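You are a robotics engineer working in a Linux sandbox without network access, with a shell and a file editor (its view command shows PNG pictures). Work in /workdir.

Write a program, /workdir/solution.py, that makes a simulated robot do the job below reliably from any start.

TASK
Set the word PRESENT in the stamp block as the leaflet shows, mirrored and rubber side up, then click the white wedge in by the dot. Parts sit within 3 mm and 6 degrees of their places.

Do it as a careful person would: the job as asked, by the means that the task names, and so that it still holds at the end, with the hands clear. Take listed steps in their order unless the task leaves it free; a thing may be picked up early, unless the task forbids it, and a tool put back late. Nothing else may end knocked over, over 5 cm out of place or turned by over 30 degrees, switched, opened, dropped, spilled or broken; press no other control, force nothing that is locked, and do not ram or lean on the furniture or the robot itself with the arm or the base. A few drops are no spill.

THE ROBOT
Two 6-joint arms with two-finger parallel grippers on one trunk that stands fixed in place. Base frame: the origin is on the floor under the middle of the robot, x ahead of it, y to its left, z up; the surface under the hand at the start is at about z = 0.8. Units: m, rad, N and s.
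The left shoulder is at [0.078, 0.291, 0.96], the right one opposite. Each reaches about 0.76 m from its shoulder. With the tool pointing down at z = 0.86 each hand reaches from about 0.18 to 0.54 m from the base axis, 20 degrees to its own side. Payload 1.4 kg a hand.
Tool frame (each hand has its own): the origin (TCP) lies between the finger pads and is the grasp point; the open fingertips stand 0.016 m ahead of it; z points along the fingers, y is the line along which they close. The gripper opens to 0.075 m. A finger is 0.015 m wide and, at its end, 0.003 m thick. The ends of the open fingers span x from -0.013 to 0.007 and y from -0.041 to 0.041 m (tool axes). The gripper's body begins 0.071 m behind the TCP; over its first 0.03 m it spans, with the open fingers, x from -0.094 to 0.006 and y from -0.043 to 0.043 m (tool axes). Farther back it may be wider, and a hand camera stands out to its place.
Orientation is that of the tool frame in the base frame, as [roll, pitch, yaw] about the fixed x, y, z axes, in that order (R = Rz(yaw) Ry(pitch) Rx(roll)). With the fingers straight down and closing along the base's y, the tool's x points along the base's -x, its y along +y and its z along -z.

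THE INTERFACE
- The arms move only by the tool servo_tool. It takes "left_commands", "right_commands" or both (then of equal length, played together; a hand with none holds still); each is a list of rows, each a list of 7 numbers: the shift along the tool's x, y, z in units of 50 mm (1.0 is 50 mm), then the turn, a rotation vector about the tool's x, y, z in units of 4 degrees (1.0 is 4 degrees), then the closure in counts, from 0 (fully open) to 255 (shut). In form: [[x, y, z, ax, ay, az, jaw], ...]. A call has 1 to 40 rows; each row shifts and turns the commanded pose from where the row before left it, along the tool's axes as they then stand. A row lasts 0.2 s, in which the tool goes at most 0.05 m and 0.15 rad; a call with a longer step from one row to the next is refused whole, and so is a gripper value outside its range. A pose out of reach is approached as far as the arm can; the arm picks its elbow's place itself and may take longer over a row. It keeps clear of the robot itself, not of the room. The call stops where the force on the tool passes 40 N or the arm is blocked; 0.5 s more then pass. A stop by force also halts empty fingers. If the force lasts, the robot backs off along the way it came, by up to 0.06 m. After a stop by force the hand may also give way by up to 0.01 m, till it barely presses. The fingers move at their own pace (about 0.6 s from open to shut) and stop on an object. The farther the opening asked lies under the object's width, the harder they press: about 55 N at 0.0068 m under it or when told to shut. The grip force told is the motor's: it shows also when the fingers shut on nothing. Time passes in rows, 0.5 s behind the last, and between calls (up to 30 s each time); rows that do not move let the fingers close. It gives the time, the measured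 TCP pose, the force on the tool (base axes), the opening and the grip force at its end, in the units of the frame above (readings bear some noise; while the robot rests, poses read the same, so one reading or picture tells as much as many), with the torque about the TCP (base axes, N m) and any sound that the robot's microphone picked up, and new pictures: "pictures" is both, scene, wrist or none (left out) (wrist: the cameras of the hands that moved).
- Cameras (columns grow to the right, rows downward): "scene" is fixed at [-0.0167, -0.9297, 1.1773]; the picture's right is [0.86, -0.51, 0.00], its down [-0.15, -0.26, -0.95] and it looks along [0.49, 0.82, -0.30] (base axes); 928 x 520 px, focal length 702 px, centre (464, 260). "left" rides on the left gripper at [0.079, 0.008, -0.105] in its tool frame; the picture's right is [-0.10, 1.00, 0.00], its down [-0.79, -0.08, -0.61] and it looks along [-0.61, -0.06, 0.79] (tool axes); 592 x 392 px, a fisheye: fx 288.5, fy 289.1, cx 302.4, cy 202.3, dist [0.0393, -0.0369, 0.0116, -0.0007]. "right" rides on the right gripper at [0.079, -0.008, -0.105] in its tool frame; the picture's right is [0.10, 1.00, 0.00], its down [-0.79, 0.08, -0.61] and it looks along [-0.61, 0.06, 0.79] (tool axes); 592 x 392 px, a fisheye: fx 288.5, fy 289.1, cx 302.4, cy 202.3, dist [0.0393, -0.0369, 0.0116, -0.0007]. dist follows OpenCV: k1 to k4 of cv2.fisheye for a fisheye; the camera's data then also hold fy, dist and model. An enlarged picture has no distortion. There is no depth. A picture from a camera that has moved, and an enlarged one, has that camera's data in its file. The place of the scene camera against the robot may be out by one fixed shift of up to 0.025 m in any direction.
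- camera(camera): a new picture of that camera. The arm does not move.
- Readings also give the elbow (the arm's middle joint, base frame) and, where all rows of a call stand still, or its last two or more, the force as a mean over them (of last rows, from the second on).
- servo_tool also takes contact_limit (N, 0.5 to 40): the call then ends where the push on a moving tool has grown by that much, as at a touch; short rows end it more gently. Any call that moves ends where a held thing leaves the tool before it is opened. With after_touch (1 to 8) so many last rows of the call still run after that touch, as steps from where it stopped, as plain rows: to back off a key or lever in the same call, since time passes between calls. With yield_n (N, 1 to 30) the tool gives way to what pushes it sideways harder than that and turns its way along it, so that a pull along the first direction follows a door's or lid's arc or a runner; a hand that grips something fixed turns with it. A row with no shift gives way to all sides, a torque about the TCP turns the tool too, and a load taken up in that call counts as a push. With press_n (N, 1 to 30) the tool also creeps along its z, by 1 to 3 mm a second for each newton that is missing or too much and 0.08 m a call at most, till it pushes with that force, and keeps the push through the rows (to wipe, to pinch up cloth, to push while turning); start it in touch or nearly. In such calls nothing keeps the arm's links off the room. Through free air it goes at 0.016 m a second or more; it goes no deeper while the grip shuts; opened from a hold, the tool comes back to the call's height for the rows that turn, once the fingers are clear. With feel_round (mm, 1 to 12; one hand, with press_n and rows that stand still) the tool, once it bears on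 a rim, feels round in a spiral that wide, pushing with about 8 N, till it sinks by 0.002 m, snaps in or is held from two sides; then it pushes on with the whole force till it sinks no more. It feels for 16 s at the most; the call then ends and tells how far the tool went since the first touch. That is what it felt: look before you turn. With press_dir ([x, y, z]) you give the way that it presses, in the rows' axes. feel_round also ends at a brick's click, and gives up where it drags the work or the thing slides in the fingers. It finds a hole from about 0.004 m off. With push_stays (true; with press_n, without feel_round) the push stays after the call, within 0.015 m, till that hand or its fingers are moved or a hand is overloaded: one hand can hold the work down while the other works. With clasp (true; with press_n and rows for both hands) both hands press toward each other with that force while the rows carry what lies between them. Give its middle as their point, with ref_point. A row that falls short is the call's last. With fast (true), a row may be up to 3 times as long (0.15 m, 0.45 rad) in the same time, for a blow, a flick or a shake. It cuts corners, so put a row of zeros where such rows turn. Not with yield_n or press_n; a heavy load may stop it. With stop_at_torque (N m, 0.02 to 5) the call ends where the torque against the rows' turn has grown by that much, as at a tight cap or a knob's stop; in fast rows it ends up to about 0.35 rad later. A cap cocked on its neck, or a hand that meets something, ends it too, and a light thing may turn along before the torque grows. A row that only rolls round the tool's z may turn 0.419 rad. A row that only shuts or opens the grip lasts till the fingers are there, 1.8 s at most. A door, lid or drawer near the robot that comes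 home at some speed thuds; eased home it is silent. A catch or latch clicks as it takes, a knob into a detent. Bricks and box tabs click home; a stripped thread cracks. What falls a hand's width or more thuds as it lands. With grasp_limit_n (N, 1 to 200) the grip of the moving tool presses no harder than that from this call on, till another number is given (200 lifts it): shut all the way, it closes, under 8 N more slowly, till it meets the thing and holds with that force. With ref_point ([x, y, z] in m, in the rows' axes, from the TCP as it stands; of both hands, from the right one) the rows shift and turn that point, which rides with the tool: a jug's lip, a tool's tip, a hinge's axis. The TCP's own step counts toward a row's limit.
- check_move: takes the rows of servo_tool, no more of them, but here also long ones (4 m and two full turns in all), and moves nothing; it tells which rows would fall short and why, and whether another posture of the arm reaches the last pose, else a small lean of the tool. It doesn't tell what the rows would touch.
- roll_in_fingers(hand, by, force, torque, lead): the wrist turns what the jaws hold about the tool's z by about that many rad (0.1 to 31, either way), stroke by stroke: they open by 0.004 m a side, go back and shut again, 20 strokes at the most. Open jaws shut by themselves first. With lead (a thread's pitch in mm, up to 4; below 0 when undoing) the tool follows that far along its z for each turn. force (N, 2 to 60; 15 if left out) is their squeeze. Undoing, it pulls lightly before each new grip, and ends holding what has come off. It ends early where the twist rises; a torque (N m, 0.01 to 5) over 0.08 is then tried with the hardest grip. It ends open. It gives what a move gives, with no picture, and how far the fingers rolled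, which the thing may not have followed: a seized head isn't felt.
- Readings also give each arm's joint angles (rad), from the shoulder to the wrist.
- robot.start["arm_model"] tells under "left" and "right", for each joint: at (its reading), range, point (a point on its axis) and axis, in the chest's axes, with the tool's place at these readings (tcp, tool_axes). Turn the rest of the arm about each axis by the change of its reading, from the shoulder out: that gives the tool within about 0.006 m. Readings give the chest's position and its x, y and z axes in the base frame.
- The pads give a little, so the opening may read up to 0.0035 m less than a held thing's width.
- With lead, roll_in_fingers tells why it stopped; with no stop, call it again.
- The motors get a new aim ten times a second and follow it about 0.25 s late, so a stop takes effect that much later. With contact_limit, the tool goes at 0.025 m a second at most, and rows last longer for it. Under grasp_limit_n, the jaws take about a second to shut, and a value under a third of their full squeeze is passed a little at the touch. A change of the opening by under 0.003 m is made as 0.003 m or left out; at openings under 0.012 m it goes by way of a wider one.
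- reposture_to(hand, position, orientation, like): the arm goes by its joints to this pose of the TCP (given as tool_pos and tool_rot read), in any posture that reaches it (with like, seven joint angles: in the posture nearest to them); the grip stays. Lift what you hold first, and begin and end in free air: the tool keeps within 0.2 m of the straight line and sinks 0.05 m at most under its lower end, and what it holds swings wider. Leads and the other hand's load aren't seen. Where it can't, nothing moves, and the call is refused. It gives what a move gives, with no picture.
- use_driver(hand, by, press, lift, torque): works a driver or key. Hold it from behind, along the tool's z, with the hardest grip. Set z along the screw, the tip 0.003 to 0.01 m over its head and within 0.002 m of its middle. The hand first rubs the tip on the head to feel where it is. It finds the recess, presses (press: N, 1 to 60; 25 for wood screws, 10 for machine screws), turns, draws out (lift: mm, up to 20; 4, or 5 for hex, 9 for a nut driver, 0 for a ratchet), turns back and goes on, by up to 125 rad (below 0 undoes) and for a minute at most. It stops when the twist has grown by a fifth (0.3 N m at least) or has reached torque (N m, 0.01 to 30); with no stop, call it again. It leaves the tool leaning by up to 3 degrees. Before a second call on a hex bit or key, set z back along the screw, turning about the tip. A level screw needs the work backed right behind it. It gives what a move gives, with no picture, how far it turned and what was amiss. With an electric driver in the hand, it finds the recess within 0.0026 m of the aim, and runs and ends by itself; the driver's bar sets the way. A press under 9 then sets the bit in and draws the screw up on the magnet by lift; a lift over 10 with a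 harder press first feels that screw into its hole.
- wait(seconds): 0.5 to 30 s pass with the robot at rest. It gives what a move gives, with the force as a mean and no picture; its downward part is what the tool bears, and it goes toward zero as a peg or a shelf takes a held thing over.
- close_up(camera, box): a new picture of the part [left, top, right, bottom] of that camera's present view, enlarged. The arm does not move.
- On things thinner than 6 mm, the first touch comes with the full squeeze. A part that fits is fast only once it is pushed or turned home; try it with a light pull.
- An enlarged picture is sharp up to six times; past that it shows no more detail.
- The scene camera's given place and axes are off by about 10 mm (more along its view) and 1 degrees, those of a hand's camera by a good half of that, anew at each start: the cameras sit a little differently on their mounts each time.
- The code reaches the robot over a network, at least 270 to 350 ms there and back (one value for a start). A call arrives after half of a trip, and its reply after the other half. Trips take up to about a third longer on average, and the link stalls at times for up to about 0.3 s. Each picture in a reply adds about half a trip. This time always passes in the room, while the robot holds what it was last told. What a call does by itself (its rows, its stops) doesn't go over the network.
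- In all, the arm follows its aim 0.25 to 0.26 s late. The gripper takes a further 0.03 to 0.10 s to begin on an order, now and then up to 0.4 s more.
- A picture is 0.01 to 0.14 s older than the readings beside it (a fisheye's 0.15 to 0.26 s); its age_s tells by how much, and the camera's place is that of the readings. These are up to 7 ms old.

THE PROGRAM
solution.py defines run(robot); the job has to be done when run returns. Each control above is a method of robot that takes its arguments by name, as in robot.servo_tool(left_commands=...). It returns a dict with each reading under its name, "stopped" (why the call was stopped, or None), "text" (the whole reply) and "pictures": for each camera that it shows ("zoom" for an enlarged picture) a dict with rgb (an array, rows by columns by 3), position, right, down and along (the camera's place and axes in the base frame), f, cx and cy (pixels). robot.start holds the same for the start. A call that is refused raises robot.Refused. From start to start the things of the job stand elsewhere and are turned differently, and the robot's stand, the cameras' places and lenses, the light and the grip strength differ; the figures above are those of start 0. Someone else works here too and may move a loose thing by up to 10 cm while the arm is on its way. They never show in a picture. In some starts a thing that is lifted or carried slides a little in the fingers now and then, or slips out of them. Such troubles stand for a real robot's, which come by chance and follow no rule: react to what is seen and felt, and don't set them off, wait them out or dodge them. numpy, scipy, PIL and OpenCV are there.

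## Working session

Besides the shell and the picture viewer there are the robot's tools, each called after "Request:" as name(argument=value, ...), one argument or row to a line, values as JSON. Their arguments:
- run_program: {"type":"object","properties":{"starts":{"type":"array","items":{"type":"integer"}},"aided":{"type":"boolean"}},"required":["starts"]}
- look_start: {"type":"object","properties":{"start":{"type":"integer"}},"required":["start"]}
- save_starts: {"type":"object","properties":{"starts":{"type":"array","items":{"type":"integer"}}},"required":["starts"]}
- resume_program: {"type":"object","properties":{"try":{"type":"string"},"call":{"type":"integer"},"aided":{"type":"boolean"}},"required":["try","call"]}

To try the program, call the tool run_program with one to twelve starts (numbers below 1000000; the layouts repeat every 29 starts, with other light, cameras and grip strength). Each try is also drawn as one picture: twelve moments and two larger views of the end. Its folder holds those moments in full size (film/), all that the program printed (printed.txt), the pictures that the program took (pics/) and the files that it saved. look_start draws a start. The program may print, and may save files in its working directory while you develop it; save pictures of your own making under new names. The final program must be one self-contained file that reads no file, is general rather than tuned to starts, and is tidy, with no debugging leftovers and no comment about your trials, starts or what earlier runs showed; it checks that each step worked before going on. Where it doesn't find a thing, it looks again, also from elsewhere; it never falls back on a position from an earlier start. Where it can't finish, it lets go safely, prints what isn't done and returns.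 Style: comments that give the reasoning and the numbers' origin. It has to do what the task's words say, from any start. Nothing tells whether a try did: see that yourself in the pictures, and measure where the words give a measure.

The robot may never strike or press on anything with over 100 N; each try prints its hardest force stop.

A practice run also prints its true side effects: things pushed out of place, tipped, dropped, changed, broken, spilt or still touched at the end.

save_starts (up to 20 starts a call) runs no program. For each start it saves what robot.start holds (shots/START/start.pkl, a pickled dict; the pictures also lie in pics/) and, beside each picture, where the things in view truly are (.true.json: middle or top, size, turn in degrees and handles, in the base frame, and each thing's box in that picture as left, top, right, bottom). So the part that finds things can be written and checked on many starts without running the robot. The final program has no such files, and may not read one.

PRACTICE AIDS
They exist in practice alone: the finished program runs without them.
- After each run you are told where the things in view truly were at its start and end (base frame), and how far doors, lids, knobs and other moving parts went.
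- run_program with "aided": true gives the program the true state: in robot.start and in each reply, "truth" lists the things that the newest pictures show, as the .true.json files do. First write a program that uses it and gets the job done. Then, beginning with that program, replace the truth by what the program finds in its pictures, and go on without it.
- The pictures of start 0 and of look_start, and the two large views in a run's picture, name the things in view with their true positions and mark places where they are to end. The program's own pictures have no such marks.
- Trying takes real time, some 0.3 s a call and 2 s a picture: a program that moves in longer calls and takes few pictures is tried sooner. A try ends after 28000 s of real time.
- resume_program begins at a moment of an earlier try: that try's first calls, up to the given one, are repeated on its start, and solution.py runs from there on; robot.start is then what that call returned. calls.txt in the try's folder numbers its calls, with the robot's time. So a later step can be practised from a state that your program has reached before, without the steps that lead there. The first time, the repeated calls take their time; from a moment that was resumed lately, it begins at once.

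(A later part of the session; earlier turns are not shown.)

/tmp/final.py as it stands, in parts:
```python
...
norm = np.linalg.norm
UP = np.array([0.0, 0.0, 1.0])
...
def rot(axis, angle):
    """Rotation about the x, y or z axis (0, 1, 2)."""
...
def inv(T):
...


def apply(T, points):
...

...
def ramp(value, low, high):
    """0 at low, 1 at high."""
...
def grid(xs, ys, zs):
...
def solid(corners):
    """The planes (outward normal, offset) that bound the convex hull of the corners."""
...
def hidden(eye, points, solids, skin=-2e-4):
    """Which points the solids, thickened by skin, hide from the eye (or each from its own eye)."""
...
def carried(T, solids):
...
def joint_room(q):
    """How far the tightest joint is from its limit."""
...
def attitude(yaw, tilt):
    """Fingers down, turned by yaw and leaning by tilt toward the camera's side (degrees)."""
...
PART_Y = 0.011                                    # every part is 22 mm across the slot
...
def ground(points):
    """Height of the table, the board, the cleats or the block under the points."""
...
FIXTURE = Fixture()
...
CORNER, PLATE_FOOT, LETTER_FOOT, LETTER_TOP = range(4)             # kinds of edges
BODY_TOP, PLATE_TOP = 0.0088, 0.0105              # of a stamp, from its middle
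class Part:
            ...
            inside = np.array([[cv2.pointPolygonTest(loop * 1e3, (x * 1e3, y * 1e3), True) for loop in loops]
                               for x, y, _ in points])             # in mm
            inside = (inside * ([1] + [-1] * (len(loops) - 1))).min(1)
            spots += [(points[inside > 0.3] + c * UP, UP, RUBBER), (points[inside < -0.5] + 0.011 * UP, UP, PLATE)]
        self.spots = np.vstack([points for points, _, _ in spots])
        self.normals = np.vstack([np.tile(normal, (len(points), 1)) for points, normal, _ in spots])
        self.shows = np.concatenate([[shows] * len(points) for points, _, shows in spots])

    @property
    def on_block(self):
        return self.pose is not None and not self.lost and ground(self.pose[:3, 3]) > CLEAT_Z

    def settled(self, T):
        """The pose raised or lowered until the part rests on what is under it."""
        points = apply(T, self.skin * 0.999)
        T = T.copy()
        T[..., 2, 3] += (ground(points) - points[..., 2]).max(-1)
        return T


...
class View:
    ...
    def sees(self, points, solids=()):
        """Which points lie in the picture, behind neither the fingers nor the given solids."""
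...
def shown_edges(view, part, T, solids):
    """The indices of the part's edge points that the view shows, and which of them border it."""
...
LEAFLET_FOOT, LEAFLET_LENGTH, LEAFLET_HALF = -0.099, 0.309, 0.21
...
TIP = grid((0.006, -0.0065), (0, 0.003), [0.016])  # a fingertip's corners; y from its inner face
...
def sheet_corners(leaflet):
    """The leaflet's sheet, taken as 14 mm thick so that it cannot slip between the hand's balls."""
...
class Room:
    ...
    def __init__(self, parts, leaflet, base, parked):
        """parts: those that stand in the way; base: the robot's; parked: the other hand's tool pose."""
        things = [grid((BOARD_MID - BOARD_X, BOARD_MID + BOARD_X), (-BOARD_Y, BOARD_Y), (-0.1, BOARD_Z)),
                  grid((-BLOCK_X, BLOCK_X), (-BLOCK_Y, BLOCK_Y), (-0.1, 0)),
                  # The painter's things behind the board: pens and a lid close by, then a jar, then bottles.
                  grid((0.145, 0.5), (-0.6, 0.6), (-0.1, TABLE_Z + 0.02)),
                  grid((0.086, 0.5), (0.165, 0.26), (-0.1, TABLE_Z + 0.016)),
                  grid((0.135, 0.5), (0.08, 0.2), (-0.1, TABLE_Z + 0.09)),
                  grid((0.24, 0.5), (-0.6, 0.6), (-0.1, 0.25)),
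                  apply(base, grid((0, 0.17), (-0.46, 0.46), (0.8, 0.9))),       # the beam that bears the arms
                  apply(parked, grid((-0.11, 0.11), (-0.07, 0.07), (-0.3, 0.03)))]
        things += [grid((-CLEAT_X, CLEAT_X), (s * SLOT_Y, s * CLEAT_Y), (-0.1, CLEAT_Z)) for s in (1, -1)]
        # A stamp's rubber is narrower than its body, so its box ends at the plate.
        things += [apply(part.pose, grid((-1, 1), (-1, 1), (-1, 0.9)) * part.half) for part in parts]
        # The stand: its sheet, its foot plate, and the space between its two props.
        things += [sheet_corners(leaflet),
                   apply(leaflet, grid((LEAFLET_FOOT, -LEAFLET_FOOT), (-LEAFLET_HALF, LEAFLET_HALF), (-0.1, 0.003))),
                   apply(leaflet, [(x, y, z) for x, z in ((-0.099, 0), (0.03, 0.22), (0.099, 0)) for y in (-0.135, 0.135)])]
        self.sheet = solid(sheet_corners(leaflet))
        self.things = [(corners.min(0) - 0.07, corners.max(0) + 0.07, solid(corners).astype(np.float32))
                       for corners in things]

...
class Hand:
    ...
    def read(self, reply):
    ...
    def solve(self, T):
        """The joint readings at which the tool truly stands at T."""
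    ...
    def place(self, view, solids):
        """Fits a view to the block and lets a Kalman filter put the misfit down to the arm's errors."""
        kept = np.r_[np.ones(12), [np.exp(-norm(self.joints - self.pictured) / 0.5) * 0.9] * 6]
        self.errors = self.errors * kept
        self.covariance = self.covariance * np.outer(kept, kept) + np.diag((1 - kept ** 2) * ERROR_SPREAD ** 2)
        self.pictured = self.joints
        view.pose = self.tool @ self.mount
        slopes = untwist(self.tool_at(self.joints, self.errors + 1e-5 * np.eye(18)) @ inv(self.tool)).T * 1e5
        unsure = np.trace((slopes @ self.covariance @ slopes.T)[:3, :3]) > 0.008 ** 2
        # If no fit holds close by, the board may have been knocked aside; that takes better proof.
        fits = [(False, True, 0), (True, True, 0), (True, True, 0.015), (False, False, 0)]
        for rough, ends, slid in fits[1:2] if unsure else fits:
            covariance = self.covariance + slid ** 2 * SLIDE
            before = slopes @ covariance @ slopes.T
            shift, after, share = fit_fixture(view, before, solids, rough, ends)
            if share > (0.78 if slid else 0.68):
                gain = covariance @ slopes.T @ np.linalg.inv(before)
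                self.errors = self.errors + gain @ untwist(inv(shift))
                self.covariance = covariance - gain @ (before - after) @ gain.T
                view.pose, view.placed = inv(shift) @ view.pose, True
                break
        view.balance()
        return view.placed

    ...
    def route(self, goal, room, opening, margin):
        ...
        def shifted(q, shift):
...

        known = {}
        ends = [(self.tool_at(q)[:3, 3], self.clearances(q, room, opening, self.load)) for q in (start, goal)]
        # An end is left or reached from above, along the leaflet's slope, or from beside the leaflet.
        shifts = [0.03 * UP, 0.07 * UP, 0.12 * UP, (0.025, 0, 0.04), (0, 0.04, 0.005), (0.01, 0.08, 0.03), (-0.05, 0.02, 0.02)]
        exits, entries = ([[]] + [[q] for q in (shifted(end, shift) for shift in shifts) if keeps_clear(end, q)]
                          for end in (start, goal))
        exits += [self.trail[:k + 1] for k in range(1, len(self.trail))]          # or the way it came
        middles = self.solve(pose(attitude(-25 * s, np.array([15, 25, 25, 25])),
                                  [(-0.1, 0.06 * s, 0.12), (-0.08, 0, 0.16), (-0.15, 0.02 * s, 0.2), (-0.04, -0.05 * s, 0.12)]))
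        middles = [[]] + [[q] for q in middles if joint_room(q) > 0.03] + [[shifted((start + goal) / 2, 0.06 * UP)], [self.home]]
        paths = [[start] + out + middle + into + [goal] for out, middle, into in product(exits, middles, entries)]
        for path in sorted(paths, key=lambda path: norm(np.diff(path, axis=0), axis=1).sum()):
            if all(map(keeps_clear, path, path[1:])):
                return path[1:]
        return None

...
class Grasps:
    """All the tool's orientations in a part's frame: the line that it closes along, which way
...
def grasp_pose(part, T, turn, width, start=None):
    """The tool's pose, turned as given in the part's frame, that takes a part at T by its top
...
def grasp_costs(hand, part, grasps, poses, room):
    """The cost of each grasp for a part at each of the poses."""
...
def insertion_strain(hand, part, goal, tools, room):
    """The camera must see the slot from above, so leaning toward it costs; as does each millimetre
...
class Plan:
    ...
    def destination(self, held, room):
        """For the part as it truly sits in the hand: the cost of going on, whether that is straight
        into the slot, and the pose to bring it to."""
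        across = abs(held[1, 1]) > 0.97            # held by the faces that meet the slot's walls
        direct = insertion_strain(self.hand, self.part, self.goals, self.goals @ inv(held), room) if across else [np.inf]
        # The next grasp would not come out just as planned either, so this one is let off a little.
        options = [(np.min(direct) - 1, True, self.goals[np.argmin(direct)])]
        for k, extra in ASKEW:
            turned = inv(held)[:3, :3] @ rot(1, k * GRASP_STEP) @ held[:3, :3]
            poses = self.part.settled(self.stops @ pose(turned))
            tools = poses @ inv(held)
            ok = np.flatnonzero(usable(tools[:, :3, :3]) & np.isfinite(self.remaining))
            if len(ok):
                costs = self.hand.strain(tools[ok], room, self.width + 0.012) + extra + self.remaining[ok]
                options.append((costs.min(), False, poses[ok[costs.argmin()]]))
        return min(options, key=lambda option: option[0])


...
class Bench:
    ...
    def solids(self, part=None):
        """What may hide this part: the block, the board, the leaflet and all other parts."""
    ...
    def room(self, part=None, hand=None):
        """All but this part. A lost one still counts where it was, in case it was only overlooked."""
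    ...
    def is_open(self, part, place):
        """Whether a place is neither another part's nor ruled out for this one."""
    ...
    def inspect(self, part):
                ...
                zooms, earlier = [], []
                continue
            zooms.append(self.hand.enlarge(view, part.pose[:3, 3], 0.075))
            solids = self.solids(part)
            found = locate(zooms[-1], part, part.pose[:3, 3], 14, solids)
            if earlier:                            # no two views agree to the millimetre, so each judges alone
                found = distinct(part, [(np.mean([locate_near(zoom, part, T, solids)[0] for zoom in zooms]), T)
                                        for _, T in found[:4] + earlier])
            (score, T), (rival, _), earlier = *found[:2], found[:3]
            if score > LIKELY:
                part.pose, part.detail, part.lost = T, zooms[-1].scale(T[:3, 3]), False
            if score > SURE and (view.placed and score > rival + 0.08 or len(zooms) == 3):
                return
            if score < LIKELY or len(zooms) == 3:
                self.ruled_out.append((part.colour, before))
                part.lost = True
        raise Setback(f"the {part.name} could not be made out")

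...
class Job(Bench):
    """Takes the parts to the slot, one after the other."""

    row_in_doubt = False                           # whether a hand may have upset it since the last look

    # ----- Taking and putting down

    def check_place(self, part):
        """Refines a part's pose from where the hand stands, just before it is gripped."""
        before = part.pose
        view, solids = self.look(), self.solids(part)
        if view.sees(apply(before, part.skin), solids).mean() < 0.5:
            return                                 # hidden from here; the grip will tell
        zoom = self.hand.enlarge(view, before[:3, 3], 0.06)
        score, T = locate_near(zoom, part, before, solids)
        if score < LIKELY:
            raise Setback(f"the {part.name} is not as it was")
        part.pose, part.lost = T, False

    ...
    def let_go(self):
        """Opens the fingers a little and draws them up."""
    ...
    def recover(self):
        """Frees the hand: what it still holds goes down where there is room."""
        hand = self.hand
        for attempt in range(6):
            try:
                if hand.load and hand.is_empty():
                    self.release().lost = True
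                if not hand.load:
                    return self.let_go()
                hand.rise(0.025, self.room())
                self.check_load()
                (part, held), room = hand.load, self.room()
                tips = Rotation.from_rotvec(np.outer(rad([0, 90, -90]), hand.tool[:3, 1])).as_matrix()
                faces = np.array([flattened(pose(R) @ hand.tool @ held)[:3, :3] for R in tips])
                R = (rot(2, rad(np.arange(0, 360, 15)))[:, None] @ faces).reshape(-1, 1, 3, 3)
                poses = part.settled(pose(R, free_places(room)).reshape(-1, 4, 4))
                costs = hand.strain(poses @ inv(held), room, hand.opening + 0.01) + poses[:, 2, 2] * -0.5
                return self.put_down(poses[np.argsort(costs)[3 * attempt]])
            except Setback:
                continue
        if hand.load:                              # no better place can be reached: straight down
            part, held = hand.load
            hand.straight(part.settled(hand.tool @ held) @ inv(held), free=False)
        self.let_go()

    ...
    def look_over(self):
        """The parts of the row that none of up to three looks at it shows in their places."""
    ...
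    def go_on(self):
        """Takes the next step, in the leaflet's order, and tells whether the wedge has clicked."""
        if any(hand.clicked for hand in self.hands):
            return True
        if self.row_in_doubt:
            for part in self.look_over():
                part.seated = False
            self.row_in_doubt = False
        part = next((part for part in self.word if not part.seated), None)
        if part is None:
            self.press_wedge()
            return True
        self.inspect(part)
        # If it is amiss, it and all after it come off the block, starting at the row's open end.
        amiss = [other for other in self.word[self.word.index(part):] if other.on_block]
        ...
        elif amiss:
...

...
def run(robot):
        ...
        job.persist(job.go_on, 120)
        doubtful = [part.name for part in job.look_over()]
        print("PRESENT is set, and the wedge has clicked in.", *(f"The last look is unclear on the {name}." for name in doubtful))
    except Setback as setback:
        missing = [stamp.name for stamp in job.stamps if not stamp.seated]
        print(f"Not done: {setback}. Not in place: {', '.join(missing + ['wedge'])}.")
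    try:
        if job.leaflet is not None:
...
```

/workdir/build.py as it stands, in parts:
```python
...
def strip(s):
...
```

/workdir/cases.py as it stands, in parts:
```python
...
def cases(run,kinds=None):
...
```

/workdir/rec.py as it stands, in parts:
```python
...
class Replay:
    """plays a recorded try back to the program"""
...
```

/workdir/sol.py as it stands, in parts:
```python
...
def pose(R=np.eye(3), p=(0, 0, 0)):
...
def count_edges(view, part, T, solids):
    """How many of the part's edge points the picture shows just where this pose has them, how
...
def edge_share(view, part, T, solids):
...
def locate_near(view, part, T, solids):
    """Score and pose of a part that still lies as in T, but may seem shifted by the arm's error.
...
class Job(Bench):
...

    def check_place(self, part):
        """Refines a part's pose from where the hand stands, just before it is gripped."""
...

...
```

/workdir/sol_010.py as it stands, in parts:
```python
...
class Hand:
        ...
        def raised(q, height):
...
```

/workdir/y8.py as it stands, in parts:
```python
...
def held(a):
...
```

```bash
cd /workdir; for r in 014 015; do grep -A1 "SLID" runs/${r}_start*/log.txt | grep -v "^--" | cut -c6-175; done; echo; cat runs/015_start*/log.txt | grep "  place" | awk '{k=($7=="rough"||$7=="long"||$7=="roughSLID")?$7:"plain"; ok=($6>0.68)?"ok":"no"; c[k" "ok]++} END{for(i in c)print i,c[i]}'
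```

```text
014_start0/log.txt:[114 200]   place left share 0.82 roughSLID [ 1.5  0.8  1.1 -2.7 -1.4  2.9]
014_start0/log.txt-[115 200] load N 0.79 [-0.  0.  0.] 1.0 (-1.2 35.0 16.2) yaw -90 tilt 0 ERR [-0.2 -0.  -0.8] dyaw 0 ttilt 1 
014_start1/log.txt:[211 343]   place right share 0.83 roughSLID [ 4.2 -2.4 -0.8 -1.4  0.4  1.7]
014_start1/log.txt-[212 343] check R 0.91 4.6 (-70.3 59.8 -12.3) yaw 60 tilt 0 ERR [-0.3  5.8 -0.3] dyaw 0 ttilt 0 
014_start1/log.txt:[308 501]   place right share 0.81 roughSLID [ 3.4  0.2  1.2  0.1  0.1 -0.3]
014_start1/log.txt-[309 501] check wedge 0.61 2.3 (-106.9 -196.9 -15.3) yaw -120 tilt 0 ERR [ 1.1  2.1 -1.3] dyaw -180 ttilt 180 
014_start1/log.txt:[319 518]   place right share 0.79 roughSLID [ 3.3  3.5  1.1  1.4  3.  10.4]
014_start1/log.txt-[320 518] load wedge 0.75 [ 0.   0.1 -0.1] 3.0 (-4.7 -65.2 31.7) yaw 91 tilt 0 ERR [ 0.3  0.8 -2.3] dyaw 180 ttilt 179 
014_start1/log.txt:[323 524]   place right share 0.79 roughSLID [  2.   -1.4   0.6   1.3   0.7 -12.9]
014_start1/log.txt-[324 524] load wedge 0.75 [ 0.  0. -0.] 1.0 (2.0 -63.0 14.5) yaw 89 tilt 0 ERR [ 1.  -0.  -2.5] dyaw -180 ttilt 179 
014_start12/log.txt:[238 427]   place left share 0.92 roughSLID [-2.4 -1.1  0.9 -0.   0.   3.1]
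014_start12/log.txt-[239 427] check E 0.83 0.8 (32.7 142.8 -12.0) yaw -73 tilt 2 ERR [ 0.7  0.8 -0. ] dyaw -0 ttilt 0 
014_start21/log.txt:[41 81]   place right share 0.90 roughSLID [ 2.1 -0.5 -0.7  1.8 -2.7  2.7]
014_start21/log.txt-[42 81] load T 0.75 [ 0.1 -0.  -0.1] 4.0 (-0.5 54.6 4.4) yaw -90 tilt 0 ERR [0.5 1.6 0.4] dyaw 0 ttilt 1 
014_start21/log.txt:[145 277]   place right share 0.81 roughSLID [ 4.   0.9 -0.9  0.5 -1.1 -2.5]
014_start21/log.txt-[146 277] load E 0.89 [0. 0. 0.] 6.0 (0.7 17.9 37.2) yaw -90 tilt 0 ERR [-0.3  5.9  0.2] dyaw 1 ttilt 1 
014_start21/log.txt:[149 281]   place right share 0.85 roughSLID [-4.4 -2.   0.8  2.  -1.9  5.2]
014_start21/log.txt-[150 281] load E 0.86 [-0.1 -0.  -0. ] -1.0 (-1.7 10.4 15.9) yaw -90 tilt 0 ERR [-0.7  0.4 -0.1] dyaw 0 ttilt 1 
014_start24/log.txt:[66 123]   place left share 0.89 roughSLID [ 2.5  1.8  0.9  0.2 -0.1  3. ]
014_start24/log.txt-[67 123] load T 0.74 [-0. -0.  0.] -0.0 (-0.5 53.6 7.5) yaw -90 tilt 0 ERR [ 0.5  0.6 -0.5] dyaw 0 ttilt 0 
014_start26/log.txt:[682 1224]   place right share 0.80 roughSLID [ 2.4 -1.9  1.4 -0.6  1.2 -5.4]
014_start26/log.txt-[683 1224] seat T 0.77 rival 0.73 (-0.2 59.3 3.1) yaw -90 tilt 0 ERR [-0.2  0.3  1.1] dyaw 0 ttilt 0 
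014_start3/log.txt:[168 297]   place left share 0.79 roughSLID [-0.3 -3.2  2.1  8.8 -2.   3.3]
014_start3/log.txt-[169 297] check S 0.71 2.1 (-100.1 -69.3 -16.2) yaw 175 tilt 90 ERR [0.9 2.7 0.8] dyaw 61 ttilt 90 
014_start6/log.txt:[343 616]   place right share 0.83 roughSLID [ 1.9 -2.1  1.5  0.7  1.2 -5.6]
014_start6/log.txt-[344 616] load P 0.75 [-0.2  0.1 -0.1] -2.0 (0.2 -55.7 1.9) yaw -90 tilt 1 ERR [ 0.2 -1.7 -0.1] dyaw -0 ttilt 1 
014_start6/log.txt:[347 622]   place right share 0.80 roughSLID [-3.1  1.3 -1.5 -0.2  1.   8. ]
014_start6/log.txt-[348 622] load P 0.76 [ 0.2 -0.1  0.1] 1.0 (0.6 -47.1 18.9) yaw -90 tilt 1 ERR [-0.4  0.9  0.9] dyaw 0 ttilt 1 
015_start1/log.txt:[195 320]   place right share 0.83 roughSLID [ 2.  -1.4 -0.1  0.6 -1.7  0.3]
015_start1/log.txt-[196 320] check R 0.91 2.5 (-69.8 57.6 -11.8) yaw 60 tilt 0 ERR [0.2 3.6 0.2] dyaw 0 ttilt 0 
015_start34/log.txt:[34 66]   place right share 0.82 roughSLID [ 4.6 -0.1 -0.1 -2.3  4.  -0.4]
015_start34/log.txt-[35 66] load T 0.73 [-0. -0.  0.] 4.0 (-0.2 49.1 35.7) yaw -90 tilt 0 ERR [-0.2 -0.9  0.7] dyaw 0 ttilt 0 
015_start37/log.txt:[324 530]   place right share 0.82 roughSLID [ 4.4 -1.7 -7.3  5.   0.9  1.1]
015_start37/log.txt-[325 530] check wedge 0.50 1.1 (-112.6 -196.5 -16.3) yaw 69 tilt 90 ERR [0.4 2.5 0.7] dyaw 10 ttilt 90 
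015_start40/log.txt:[480 820]   place right share 0.82 roughSLID [ 3.3 -0.7  1.8 -3.2 -0.2  4.2]
015_start40/log.txt-[481 820] inspect wedge right 0.76 rival 0.55 (108.2 -202.1 -25.7) yaw 88 tilt 90 ERR [0.2 0.9 0.3] dyaw 117 ttilt 90 
015_start43/log.txt:[320 534]   place left share 0.82 roughSLID [-6.2 -0.8  2.5  0.5  0.   0.6]
015_start43/log.txt-[321 534] load wedge 0.43 [ 0.1 -0.   0.1] -7.0 (0.4 -54.0 4.4) yaw 90 tilt 1 ERR [0.4 7.  0.4] dyaw 0 ttilt 1 

long ok 31
long no 21
rough ok 42
roughSLID ok 5
plain ok 1086
rough no 1
plain no 2
```

```bash
cd /workdir; cat cases.py; cat wl.py; cat runs/015_start*/log.txt | grep "  place" | awk '$6>0.68{print int($6*50)/50}' | sort -n | uniq -c; cat runs/01[45]_start*/log.txt | grep "check wedge" | awk '{print $5}' | sort -n | tr '\n' ' '; echo;  cat runs/01[45]_start*/log.txt | grep "check [A-Z] " | awk '{print $5}' | sort -n | head -60| tr '\n' ' '
```

```text
import pickle,rec,numpy as np,os,data
import sol
from sol import *
PARTS={c:Part(n,c,w) for n,c,w in WORD+SPARES}
def cases(run,kinds=None):
    d='/workdir/runs/'+run; L=rec.load(d); f=open(d+('/dbg2' if os.path.exists(d+'/dbg2') else '/dbg')+'/cases.pkl','rb'); B=data.block(int(run.split('start')[1]))
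    while True:
        try: c=pickle.load(f)
        except EOFError: return
        for k in range(c['n'],max(0,c['n']-3),-1):
            bl=[t for t in L[k][2].get('truth',[]) if t['name']=='stamp block']
            if bl: B=np.array(bl[0]['centre'])+[0,0,.012]; break
        if kinds and c['kind'] not in kinds: continue
        r=rec.decode(L[c['n']][2]); V=View(list(r['pictures'].values())[0],c['pose'],c['fingers']); V.board_colour=c['board']
        tt=[t for t in r.get('truth',[]) if t['name'].startswith(c['colour']+' letter' if c['colour'] else 'locking')]
        tt=[dict(t,c=np.array(t['centre'])-B) for t in tt]; c['truth']=min(tt,key=lambda t:norm(t['c']-c['T'][:3,3]),default=None)
        c['view']=V; c['part']=PARTS[c['colour']]; c['run']=run; yield c
import pickle,numpy as np
import sol
def stream(kinds=None):
    f=open('/workdir/wedges.pkl','rb')
    while True:
        try: c=pickle.load(f)
        except EOFError: return
        if kinds and c['kind'] not in kinds: continue
        if c['run']=='014_start12' and c['n']>330: continue
        c['view'].rgb=c['view'].rgb.astype(np.float32); c['id']='%s:%d'%(c['run'][1:].replace('_start','/'),c['n']); yield c
      6 0.68
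     19 0.7
     32 0.72
     35 0.74
     49 0.76
     49 0.78
     73 0.8
     74 0.82
     71 0.84
     84 0.86
    112 0.88
    124 0.9
    147 0.92
    136 0.94
    123 0.96
     30 0.98
hidden hidden hidden hidden hidden hidden hidden 0.37 0.45 0.46 0.46 0.48 0.49 0.50 0.50 0.52 0.53 0.53 0.53 0.53 0.54 0.54 0.54 0.55 0.56 0.56 0.56 0.56 0.56 0.57 0.57 0.57 0.57 0.58 0.58 0.59 0.59 0.59 0.59 0.59 0.60 0.60 0.61 0.61 0.61 0.61 0.61 0.61 0.61 0.62 0.63 0.63 0.64 0.64 0.64 0.64 0.65 0.67 0.67 0.68 0.68 0.68 0.69 0.70 0.70 0.70 0.71 0.71 0.71 0.71 0.72 0.72 0.72 0.73 0.73 0.74 0.74 0.74 0.74 0.75 0.75 0.75 0.75 0.75 0.75 0.75 0.75 0.76 0.76 0.76 0.77 0.77 0.77 0.77 0.78 0.78 0.78 0.78 0.79 0.79 0.79 0.79 0.79 0.79 0.80 0.80 0.82 0.82 0.82 0.82 0.83 0.89 
0.13 0.13 0.17 0.43 0.46 0.52 0.56 0.57 0.58 0.62 0.64 0.65 0.65 0.65 0.65 0.65 0.66 0.66 0.66 0.66 0.67 0.68 0.68 0.69 0.70 0.70 0.70 0.70 0.71 0.71 0.71 0.71 0.71 0.71 0.72 0.72 0.72 0.72 0.73 0.73 0.74 0.74 0.74 0.74 0.74 0.74 0.74 0.74 0.75 0.75 0.75 0.75 0.75 0.75 0.75 0.76 0.76 0.76 0.76 0.76 
```

```bash
cd /workdir; cat > w20.py <<'E'
import glob,cases
from sol import *
np.set_printoptions(precision=2,suppress=True)
rows=[]
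for d in sorted(glob.glob('runs/015_start*')):
    for c in cases.cases(d[5:],('check_place',)):
        if c['colour']: continue
        V,p,S=c['view'],c['part'],c['solids']
        s,T=locate_near(V,p,c['prior'],S); e=edge_share(V,p,T,S); tot=count_edges(V,p,T,S)[2]
        f=[]
        for sh in ((0.028,0,0),(-0.028,0,0),(0,0.028,0),(0,-0.028,0)):
            s2,T2=locate_near(V,p,pose(p=sh)@c['prior'],S); f.append((s2,edge_share(V,p,T2,S),count_edges(V,p,T2,S)[2]))
        f=np.array(f)
        print(d[9:],c['n'],'%.2f %.2f %3.0f'%(s,e,tot),'false',f[:,0],f[:,1],flush=True)
E
python3 w20.py
```

```text
start1 258 0.61 0.66  57 false [0.4  0.21 0.2  0.27] [0.34 0.25 0.16 0.26]
start1 262 0.49 0.56  41 false [0.39 0.36 0.39 0.45] [0.46 0.3  0.43 0.48]
start1 278 0.72 0.81  61 false [0.23 0.29 0.1  0.2 ] [0.14 0.16 0.07 0.21]
start1 282 0.56 0.65  41 false [0.4  0.44 0.28 0.29] [0.36 0.44 0.19 0.19]
start12 333 0.75 0.84  61 false [0.14 0.22 0.07 0.23] [0.11 0.17 0.08 0.15]
start12 337 0.82 0.89  67 false [0.37 0.27 0.16 0.17] [0.33 0.17 0.12 0.15]
start33 244 0.77 0.76  81 false [0.07 0.24 0.19 0.24] [0.12 0.27 0.13 0.27]
start33 248 0.74 0.74  81 false [0.1  0.06 0.34 0.35] [0.15 0.12 0.17 0.39]
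start33 264 0.71 0.76  61 false [0.19 0.13 0.36 0.4 ] [0.19 0.14 0.41 0.5 ]
start33 268 0.60 0.71  44 false [0.39 0.38 0.39 0.44] [0.41 0.3  0.29 0.6 ]
start34 261 0.82 0.76  81 false [ 0.11  0.37 -0.07  0.1 ] [0.16 0.25 0.12 0.11]
start34 265 0.68 0.63  80 false [ 0.31  0.37 -0.02 -0.01] [0.32 0.26 0.08 0.06]
start34 281 0.75 0.83  61 false [0.19 0.15 0.36 0.37] [0.12 0.14 0.41 0.46]
start34 285 0.52 0.58  36 false [0.39 0.32 0.36 0.45] [0.27 0.15 0.22 0.65]
start37 300 0.62 0.70  64 false [0.07 0.09 0.18 0.18] [0.17 0.   0.2  0.12]
start37 304 0.64 0.76  61 false [0.24 0.   0.24 0.31] [0.29 0.11 0.12 0.34]
start37 321 0.76 0.86  61 false [0.3  0.29 0.26 0.24] [0.31 0.22 0.21 0.18]
start37 325 0.50 0.59  31 false [0.47 0.4  0.43 0.35] [0.6  0.33 0.52 0.29]
start37 390 0.75 0.88  57 false [0.16 0.29 0.23 0.16] [0.   0.31 0.   0.1 ]
start37 394 0.76 0.88  59 false [0.26 0.36 0.23 0.2 ] [0.23 0.42 0.   0.11]
start38 325 0.71 0.76  61 false [0.27 0.22 0.33 0.38] [0.3  0.26 0.23 0.27]
start38 329 0.61 0.77  41 false [0.41 0.45 0.39 0.36] [0.36 0.4  0.3  0.27]
start40 484 0.74 0.73  85 false [0.05 0.14 0.24 0.12] [0.15 0.17 0.19 0.05]
start40 488 0.75 0.74  85 false [0.23 0.12 0.29 0.27] [0.25 0.13 0.23 0.2 ]
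start40 504 0.71 0.81  60 false [0.52 0.11 0.34 0.15] [0.67 0.09 0.21 0.03]
start40 508 0.58 0.76  36 false [0.39 0.41 0.44 0.43] [0.29 0.36 0.45 0.52]
start43 281 0.75 0.84  61 false [0.42 0.21 0.31 0.25] [0.44 0.13 0.34 0.3 ]
start43 285 0.73 0.83  58 false [0.44 0.35 0.45 0.27] [0.48 0.32 0.55 0.23]
start43 302 0.80 0.89  64 false [0.1  0.15 0.28 0.2 ] [0.1  0.03 0.23 0.08]
start43 306 0.77 0.75  73 false [0.13 0.1  0.34 0.33] [0.12 0.06 0.31 0.3 ]
start43 346 0.78 0.85  65 false [0.21 0.26 0.14 0.19] [0.02 0.2  0.17 0.2 ]
start43 350 0.82 0.84  72 false [0.38 0.33 0.24 0.19] [0.42 0.25 0.3  0.21]
start46 275 0.82 0.79  88 false [ 0.06 -0.09  0.16  0.32] [0.21 0.01 0.23 0.41]
start46 283 0.46 0.53  65 false [0.11 0.08 0.21 0.34] [0.22 0.19 0.3  0.35]
start46 291 0.83 0.78  87 false [ 0.03 -0.08  0.22  0.38] [0.18 0.01 0.25 0.47]
start46 295 0.75 0.77  82 false [ 0.1  -0.1   0.33  0.39] [0.19 0.15 0.38 0.53]
start46 312 0.71 0.77  61 false [0.13 0.29 0.13 0.12] [0.06 0.24 0.   0.13]
start46 316 0.56 0.58  52 false [0.34 0.48 0.37 0.27] [0.19 0.55 0.28 0.16]
start49 385 0.57 0.65  56 false [0.32 0.42 0.39 0.3 ] [0.21 0.45 0.41 0.15]
start49 389 0.48 0.68  20 false [0.44 0.39 0.34 0.35] [0.44 0.27 0.   0.07]
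start49 397 0.57 0.66  56 false [0.32 0.41 0.39 0.37] [0.29 0.45 0.39 0.3 ]
start49 401 0.45 0.67  16 false [0.46 0.39 0.34 0.41] [0.67 0.29 0.   0.47]
start49 410 0.53 0.64  44 false [0.39 0.29 0.38 0.3 ] [0.34 0.27 0.35 0.22]
start49 430 0.78 0.88  64 false [0.09 0.18 0.23 0.15] [0.07 0.09 0.17 0.15]
start49 434 0.74 0.70  72 false [0.18 0.17 0.32 0.31] [0.14 0.06 0.23 0.28]
start54 336 0.79 0.78  81 false [-0.02  0.11  0.21  0.19] [0.07 0.15 0.13 0.23]
start54 340 0.89 0.86  81 false [ 0.14 -0.03  0.28  0.26] [0.17 0.13 0.13 0.28]
start54 356 0.67 0.72  58 false [0.21 0.16 0.35 0.4 ] [0.19 0.16 0.37 0.49]
start54 360 0.56 0.71  36 false [0.43 0.33 0.35 0.41] [0.42 0.3  0.33 0.46]
start7 401 0.59 0.67  52 false [0.21 0.1  0.27 0.38] [0.25 0.18 0.27 0.47]
start7 405 0.53 0.70  36 false [0.24 0.29 0.43 0.35] [0.29 0.33 0.5  0.33]
```

```bash
cd /workdir; python3 - <<'E'
def sub(f,a,b):
    s=open(f).read(); assert s.count(a)==1,(f,a,s.count(a)); open(f,'w').write(s.replace(a,b))
sub('src/9_job.py',"""            (score, T), (rival, _), earlier = *found[:2], found[:3]
""","""            (score, T), (rival, _) = found[:2]
            earlier = found[:3] * view.placed      # poses from an unplaced view may be a centimetre out
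""")
sub('src/9_job.py',"""                if not hand.load:
                    return self.let_go()
""","""                if not hand.load:
                    # Above the parts it is free already, and higher up it might meet the leaflet.
                    tip = apply(hand.tool, TIP[:1])[0]
                    return self.let_go() if tip[2] < ground(tip) + 0.032 else None
""")
sub('src/7_hand.py',"(0.78 if slid else 0.68)","(0.85 if slid else 0.68)")
sub('src/9_job.py',"""        if view.sees(apply(before, part.skin), solids).mean() < 0.5:
            log("check", part.name, "hidden")
            return                                 # hidden from here; the grip will tell
""","""        if view.sees(apply(before, part.skin), solids).mean() < 0.5 or len(shown_edges(view, part, before, solids)[0]) < 30:
            log("check", part.name, "hidden")
            return                                 # too little shows from here; the grip will tell
""")
E
cat > mkfinal.py <<'E'
exec(open('/workdir/build.py').read().split("if 'final'")[0])
open('/tmp/final.py','w').write(strip(s))
E
python3 mkfinal.py; awk 'length>120{print FNR": "$0}' /tmp/final.py
```

```text
308:             raised += [(np.c_[loop, np.full(len(loop), z)], kind) for z, kind in ((PLATE_TOP, LETTER_FOOT), (c, LETTER_TOP))]
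450:             body = np.maximum(ramp(saturation, 0.22, 0.14), ramp(saturation, 0.45, 0.35) * ramp(brightness, -0.15, -0.3))
653:     inward = np.where((kinds == PLATE_FOOT)[:, None], wall - floor, np.where((kinds == LETTER_FOOT)[:, None], floor - wall, -wall - floor))
679:         worth = np.where(crease[:, 0], 0.8 * ramp(np.minimum((sight * wall).sum(1), (sight * floor).sum(1)), 0.08, 0.25), 1)
787:         starts += [pose(turns[k], before[:3, 3] + shift * aside) for k in (6, 8, 10, 12, 14) for shift in (-0.004, 0, 0.004)]
969:             patch *= 1 - 0.8 * hidden(view.eye, (points - 0.007 * UP).reshape(-1, 3), FIXTURE.solids[1:], 0.002).reshape(seen.shape)
1034:                    apply(leaflet, [(x, y, z) for x, z in ((-0.099, 0), (0.03, 0.22), (0.099, 0)) for y in (-0.135, 0.135)])]
1325:         shifts = [0.03 * UP, 0.07 * UP, 0.12 * UP, (0.025, 0, 0.04), (0, 0.04, 0.005), (0.01, 0.08, 0.03), (-0.05, 0.02, 0.02)]
1330:                                   [(-0.1, 0.06 * s, 0.12), (-0.08, 0, 0.16), (-0.15, 0.02 * s, 0.2), (-0.04, -0.05 * s, 0.12)]))
1331:         middles = [[]] + [[q] for q in middles if joint_room(q) > 0.03] + [[shifted((start + goal) / 2, 0.06 * UP)], [self.home]]
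1480:         costs = [grasp_costs(hand, part, Grasps(part, level), part.pose[None], room) for hand, room in zip(hands, rooms)]
1485:             faces += [rot(1, np.pi / 2), rot(1, -np.pi / 2)] + [rot(0, np.pi / 2), rot(0, -np.pi / 2)] * bool(part.colour)
1500:                 costs[ok] = insertion_strain(hand, part, goal, grasp_pose(part, goal, grasps.turns[ok], 2 * PART_Y)[0], room)
1539:         direct = insertion_strain(self.hand, self.part, self.goals, self.goals @ inv(held), room) if across else [np.inf]
1585:         return FIXTURE.solids + [solid(sheet_corners(self.leaflet))] + [carried(T, [other.solid])[0] for other, T in poses]
1698:                 cost += 3 * hidden(point, eyes[ok], self.solids(part) if part else []) + 8 * hidden(point, eyes[ok], [room.sheet], 0.015)
1702:                 cost += 0.4 * norm(q[ok] - hand.joints, axis=1) + 0.7 * (hand is not self.hand) + 3 * (reach / distance - 1)
1767:                 parts = [part for part in self.parts if part.lost and colour in (None, part.colour) and self.is_open(part, place)]
1844:         if view.sees(apply(before, part.skin), solids).mean() < 0.5 or len(shown_edges(view, part, before, solids)[0]) < 30:
2180:         print("PRESENT is set, and the wedge has clicked in.", *(f"The last look is unclear on the {name}." for name in doubtful))
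```

```bash
cd /workdir; cat > ed.py <<'E'
def sub(f,a,b):
    import glob
    f=glob.glob('/workdir/src/%s*'%f)[0]
    s=open(f).read(); assert s.count(a)==1,(f,a,s.count(a)); open(f,'w').write(s.replace(a,b))
E
python3 - <<'E'
from ed import sub
sub('2',"""            raised += [(np.c_[loop, np.full(len(loop), z)], kind) for z, kind in ((PLATE_TOP, LETTER_FOOT), (c, LETTER_TOP))]
""","""            for z, kind in ((PLATE_TOP, LETTER_FOOT), (c, LETTER_TOP)):
                raised.append((np.c_[loop, np.full(len(loop), z)], kind))
""")
sub('3',"""            body = np.maximum(ramp(saturation, 0.22, 0.14), ramp(saturation, 0.45, 0.35) * ramp(brightness, -0.15, -0.3))
            body *= ramp(brightness, -1.3, -0.9)
""","""            shaded = ramp(saturation, 0.45, 0.35) * ramp(brightness, -0.15, -0.3)
            body = np.maximum(ramp(saturation, 0.22, 0.14), shaded) * ramp(brightness, -1.3, -0.9)
""")
sub('4',"""    inward = np.where((kinds == PLATE_FOOT)[:, None], wall - floor, np.where((kinds == LETTER_FOOT)[:, None], floor - wall, -wall - floor))
""","""    inward = np.select([kinds[:, None] == PLATE_FOOT, kinds[:, None] == LETTER_FOOT],
                       [wall - floor, floor - wall], -wall - floor)
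""")
sub('4',"""        worth = np.where(crease[:, 0], 0.8 * ramp(np.minimum((sight * wall).sum(1), (sight * floor).sum(1)), 0.08, 0.25), 1)
""","""        square = np.minimum((sight * wall).sum(1), (sight * floor).sum(1))
        worth = np.where(crease[:, 0], 0.8 * ramp(square, 0.08, 0.25), 1)
""")
sub('4',"""        starts += [pose(turns[k], before[:3, 3] + shift * aside) for k in (6, 8, 10, 12, 14) for shift in (-0.004, 0, 0.004)]
""","""        starts += [pose(R, before[:3, 3] + shift * aside) for R in turns[6:15:2] for shift in (-0.004, 0, 0.004)]
""")
sub('5',"""            patch *= 1 - 0.8 * hidden(view.eye, (points - 0.007 * UP).reshape(-1, 3), FIXTURE.solids[1:], 0.002).reshape(seen.shape)
""","""            block = hidden(view.eye, (points - 0.007 * UP).reshape(-1, 3), FIXTURE.solids[1:], 0.002)
            patch *= 1 - 0.8 * block.reshape(seen.shape)
""")
sub('6',"""        # The stand: its sheet, its foot plate, and the space between its two props.
        things += [sheet_corners(leaflet),
                   apply(leaflet, grid((LEAFLET_FOOT, -LEAFLET_FOOT), (-LEAFLET_HALF, LEAFLET_HALF), (-0.1, 0.003))),
                   apply(leaflet, [(x, y, z) for x, z in ((-0.099, 0), (0.03, 0.22), (0.099, 0)) for y in (-0.135, 0.135)])]
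""","""        # The stand: its sheet, its foot plate, and the space between its two props.
        foot = grid((LEAFLET_FOOT, -LEAFLET_FOOT), (-LEAFLET_HALF, LEAFLET_HALF), (-0.1, 0.003))
        props = [(x, y, z) for x, z in ((LEAFLET_FOOT, 0), (0.03, 0.22), (-LEAFLET_FOOT, 0)) for y in (-0.135, 0.135)]
        things += [sheet_corners(leaflet), apply(leaflet, foot), apply(leaflet, props)]
""")
sub('7',"""        shifts = [0.03 * UP, 0.07 * UP, 0.12 * UP, (0.025, 0, 0.04), (0, 0.04, 0.005), (0.01, 0.08, 0.03), (-0.05, 0.02, 0.02)]
""","""        shifts = [0.03 * UP, 0.07 * UP, 0.12 * UP, (0.025, 0, 0.04),
                  (0, 0.04, 0.005), (0.01, 0.08, 0.03), (-0.05, 0.02, 0.02)]
""")
sub('7',"""        middles = self.solve(pose(attitude(-25 * s, np.array([15, 25, 25, 25])),
                                  [(-0.1, 0.06 * s, 0.12), (-0.08, 0, 0.16), (-0.15, 0.02 * s, 0.2), (-0.04, -0.05 * s, 0.12)]))
        middles = [[]] + [[q] for q in middles if joint_room(q) > 0.03] + [[shifted((start + goal) / 2, 0.06 * UP)], [self.home]]
""","""        # Between the ends it goes directly, by a place high over the board, by an arc or by its home.
        places = [(-0.1, 0.06 * s, 0.12), (-0.08, 0, 0.16), (-0.15, 0.02 * s, 0.2), (-0.04, -0.05 * s, 0.12)]
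        high = self.solve(pose(attitude(-25 * s, np.array([15, 25, 25, 25])), places))
        middles = [[], *([q] for q in high if joint_room(q) > 0.03)]
        middles += [[shifted((start + goal) / 2, 0.06 * UP)], [self.home]]
""")
sub('8',"""        costs = [grasp_costs(hand, part, Grasps(part, level), part.pose[None], room) for hand, room in zip(hands, rooms)]
        costs = np.reshape(costs, (len(hands), -1, 144)).min((0, 2))[3:]
        grasps = Grasps(part, level[np.argsort(costs)[:4]])
""","""        grasps = Grasps(part, level)
        costs = [grasp_costs(hand, part, grasps, part.pose[None], room) for hand, room in zip(hands, rooms)]
        costs = np.reshape(costs, (len(hands), -1, 144)).min((0, 2))[3:]
        grasps = Grasps(part, level[np.argsort(costs)[:4]])        # the four best oblique lines are enough
""")
sub('8',"""            faces += [rot(1, np.pi / 2), rot(1, -np.pi / 2)] + [rot(0, np.pi / 2), rot(0, -np.pi / 2)] * bool(part.colour)
""","""            faces += [rot(axis, s * np.pi / 2) for axis in ((1, 0) if part.colour else (1,)) for s in (1, -1)]
""")
sub('8',"""                costs[ok] = insertion_strain(hand, part, goal, grasp_pose(part, goal, grasps.turns[ok], 2 * PART_Y)[0], room)
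""","""                tools, _ = grasp_pose(part, goal, grasps.turns[ok], 2 * PART_Y)
                costs[ok] = insertion_strain(hand, part, goal, tools, room)
""")
sub('8',"""        across = abs(held[1, 1]) > 0.97            # held by the faces that meet the slot's walls
        direct = insertion_strain(self.hand, self.part, self.goals, self.goals @ inv(held), room) if across else [np.inf]
""","""        direct = [np.inf]
        if abs(held[1, 1]) > 0.97:                 # held by the faces that meet the slot's walls
            direct = insertion_strain(self.hand, self.part, self.goals, self.goals @ inv(held), room)
""")
sub('9',"""        return FIXTURE.solids + [solid(sheet_corners(self.leaflet))] + [carried(T, [other.solid])[0] for other, T in poses]
""","""        parts = [carried(T, [other.solid])[0] for other, T in poses]
        return FIXTURE.solids + [solid(sheet_corners(self.leaflet))] + parts
""")
sub('9',"""                cost += 3 * hidden(point, eyes[ok], self.solids(part) if part else []) + 8 * hidden(point, eyes[ok], [room.sheet], 0.015)
                block =""","""                cost += 3 * hidden(point, eyes[ok], self.solids(part) if part else [])
                cost += 8 * hidden(point, eyes[ok], [room.sheet], 0.015)
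                # The block should be in the picture too, to place it by.
                block =""")
sub('9',"""                cost += 0.4 * norm(q[ok] - hand.joints, axis=1) + 0.7 * (hand is not self.hand) + 3 * (reach / distance - 1)
""","""                cost += 0.4 * norm(q[ok] - hand.joints, axis=1) + 0.7 * (hand is not self.hand)
                cost += 3 * (reach / distance - 1)
""")
sub('9',"""                parts = [part for part in self.parts if part.lost and colour in (None, part.colour) and self.is_open(part, place)]
""","""                parts = [part for part in self.parts
                         if part.lost and colour in (None, part.colour) and self.is_open(part, place)]
""")
sub('9',"""        if view.sees(apply(before, part.skin), solids).mean() < 0.5 or len(shown_edges(view, part, before, solids)[0]) < 30:
""","""        shown, _ = shown_edges(view, part, before, solids)
        if len(shown) < 30 or view.sees(apply(before, part.skin), solids).mean() < 0.5:
""")
sub('9',"""        doubtful = [part.name for part in job.look_over()]
        print("PRESENT is set, and the wedge has clicked in.", *(f"The last look is unclear on the {name}." for name in doubtful))
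    except Setback as setback:
        missing = [stamp.name for stamp in job.stamps if not stamp.seated]
        print(f"Not done: {setback}. Not in place: {', '.join(missing + ['wedge'])}.")
""","""        doubts = [f"The last look is unclear on the {part.name}." for part in job.look_over()]
        print("PRESENT is set, and the wedge has clicked in.", *doubts)
    except Setback as setback:
        missing = [stamp.name for stamp in job.stamps if not stamp.seated] + ["wedge"] * (not job.clicked)
        print(f"Not done: {setback}. Not in place: {', '.join(missing) or 'nothing that is known'}.")
""")
sub('9',"""        if any(hand.clicked for hand in self.hands):
            return True
""","""        if self.clicked:
            return True
""")
sub('9',"""    # ----- Taking and putting down
""","""    @property
    def clicked(self):
        return any(hand.clicked for hand in self.hands)

    # ----- Taking and putting down
""")
E
python3 build.py; python3 mkfinal.py; python3 lint.py /tmp/final.py; awk 'length>120{print FNR": "$0}' /tmp/final.py
cat > rp.py <<'E'
# replay a recorded run with the current code, to see where it diverges
import sys,rec,devlog,sol,time
devlog.QUIET[0]=True
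R=rec.Replay('runs/'+sys.argv[1]); t=time.time()
try: sol.run(R); print('ended at',R.n,len(R.L))
except R.End as e: print(sys.argv[1],e,len(R.L))
print(time.time()-t)
E
(python3 rp.py 015_start33 | tail -3 &  python3 rp.py 015_start12 | tail -3; wait)
```

```text
unused globals {'run'}
unused attrs set()
unknown attrs set()
long lines []
PRESENT is set, and the wedge has clicked in.
ended at 315 316
81.84630489349365
PRESENT is set, and the wedge has clicked in.
ended at 390 391
96.1136474609375
```

```bash
cd /workdir; python3 build.py final; cp sol.py sol_016.py; cp solution.py final_016.py; python3 -c "import solution; print(solution.run)"; df -h /workdir | tail -1
```

```text
<function run at 0x7fe57dd9b240>
/dev/vda        252G   15G   67G  19% /
```

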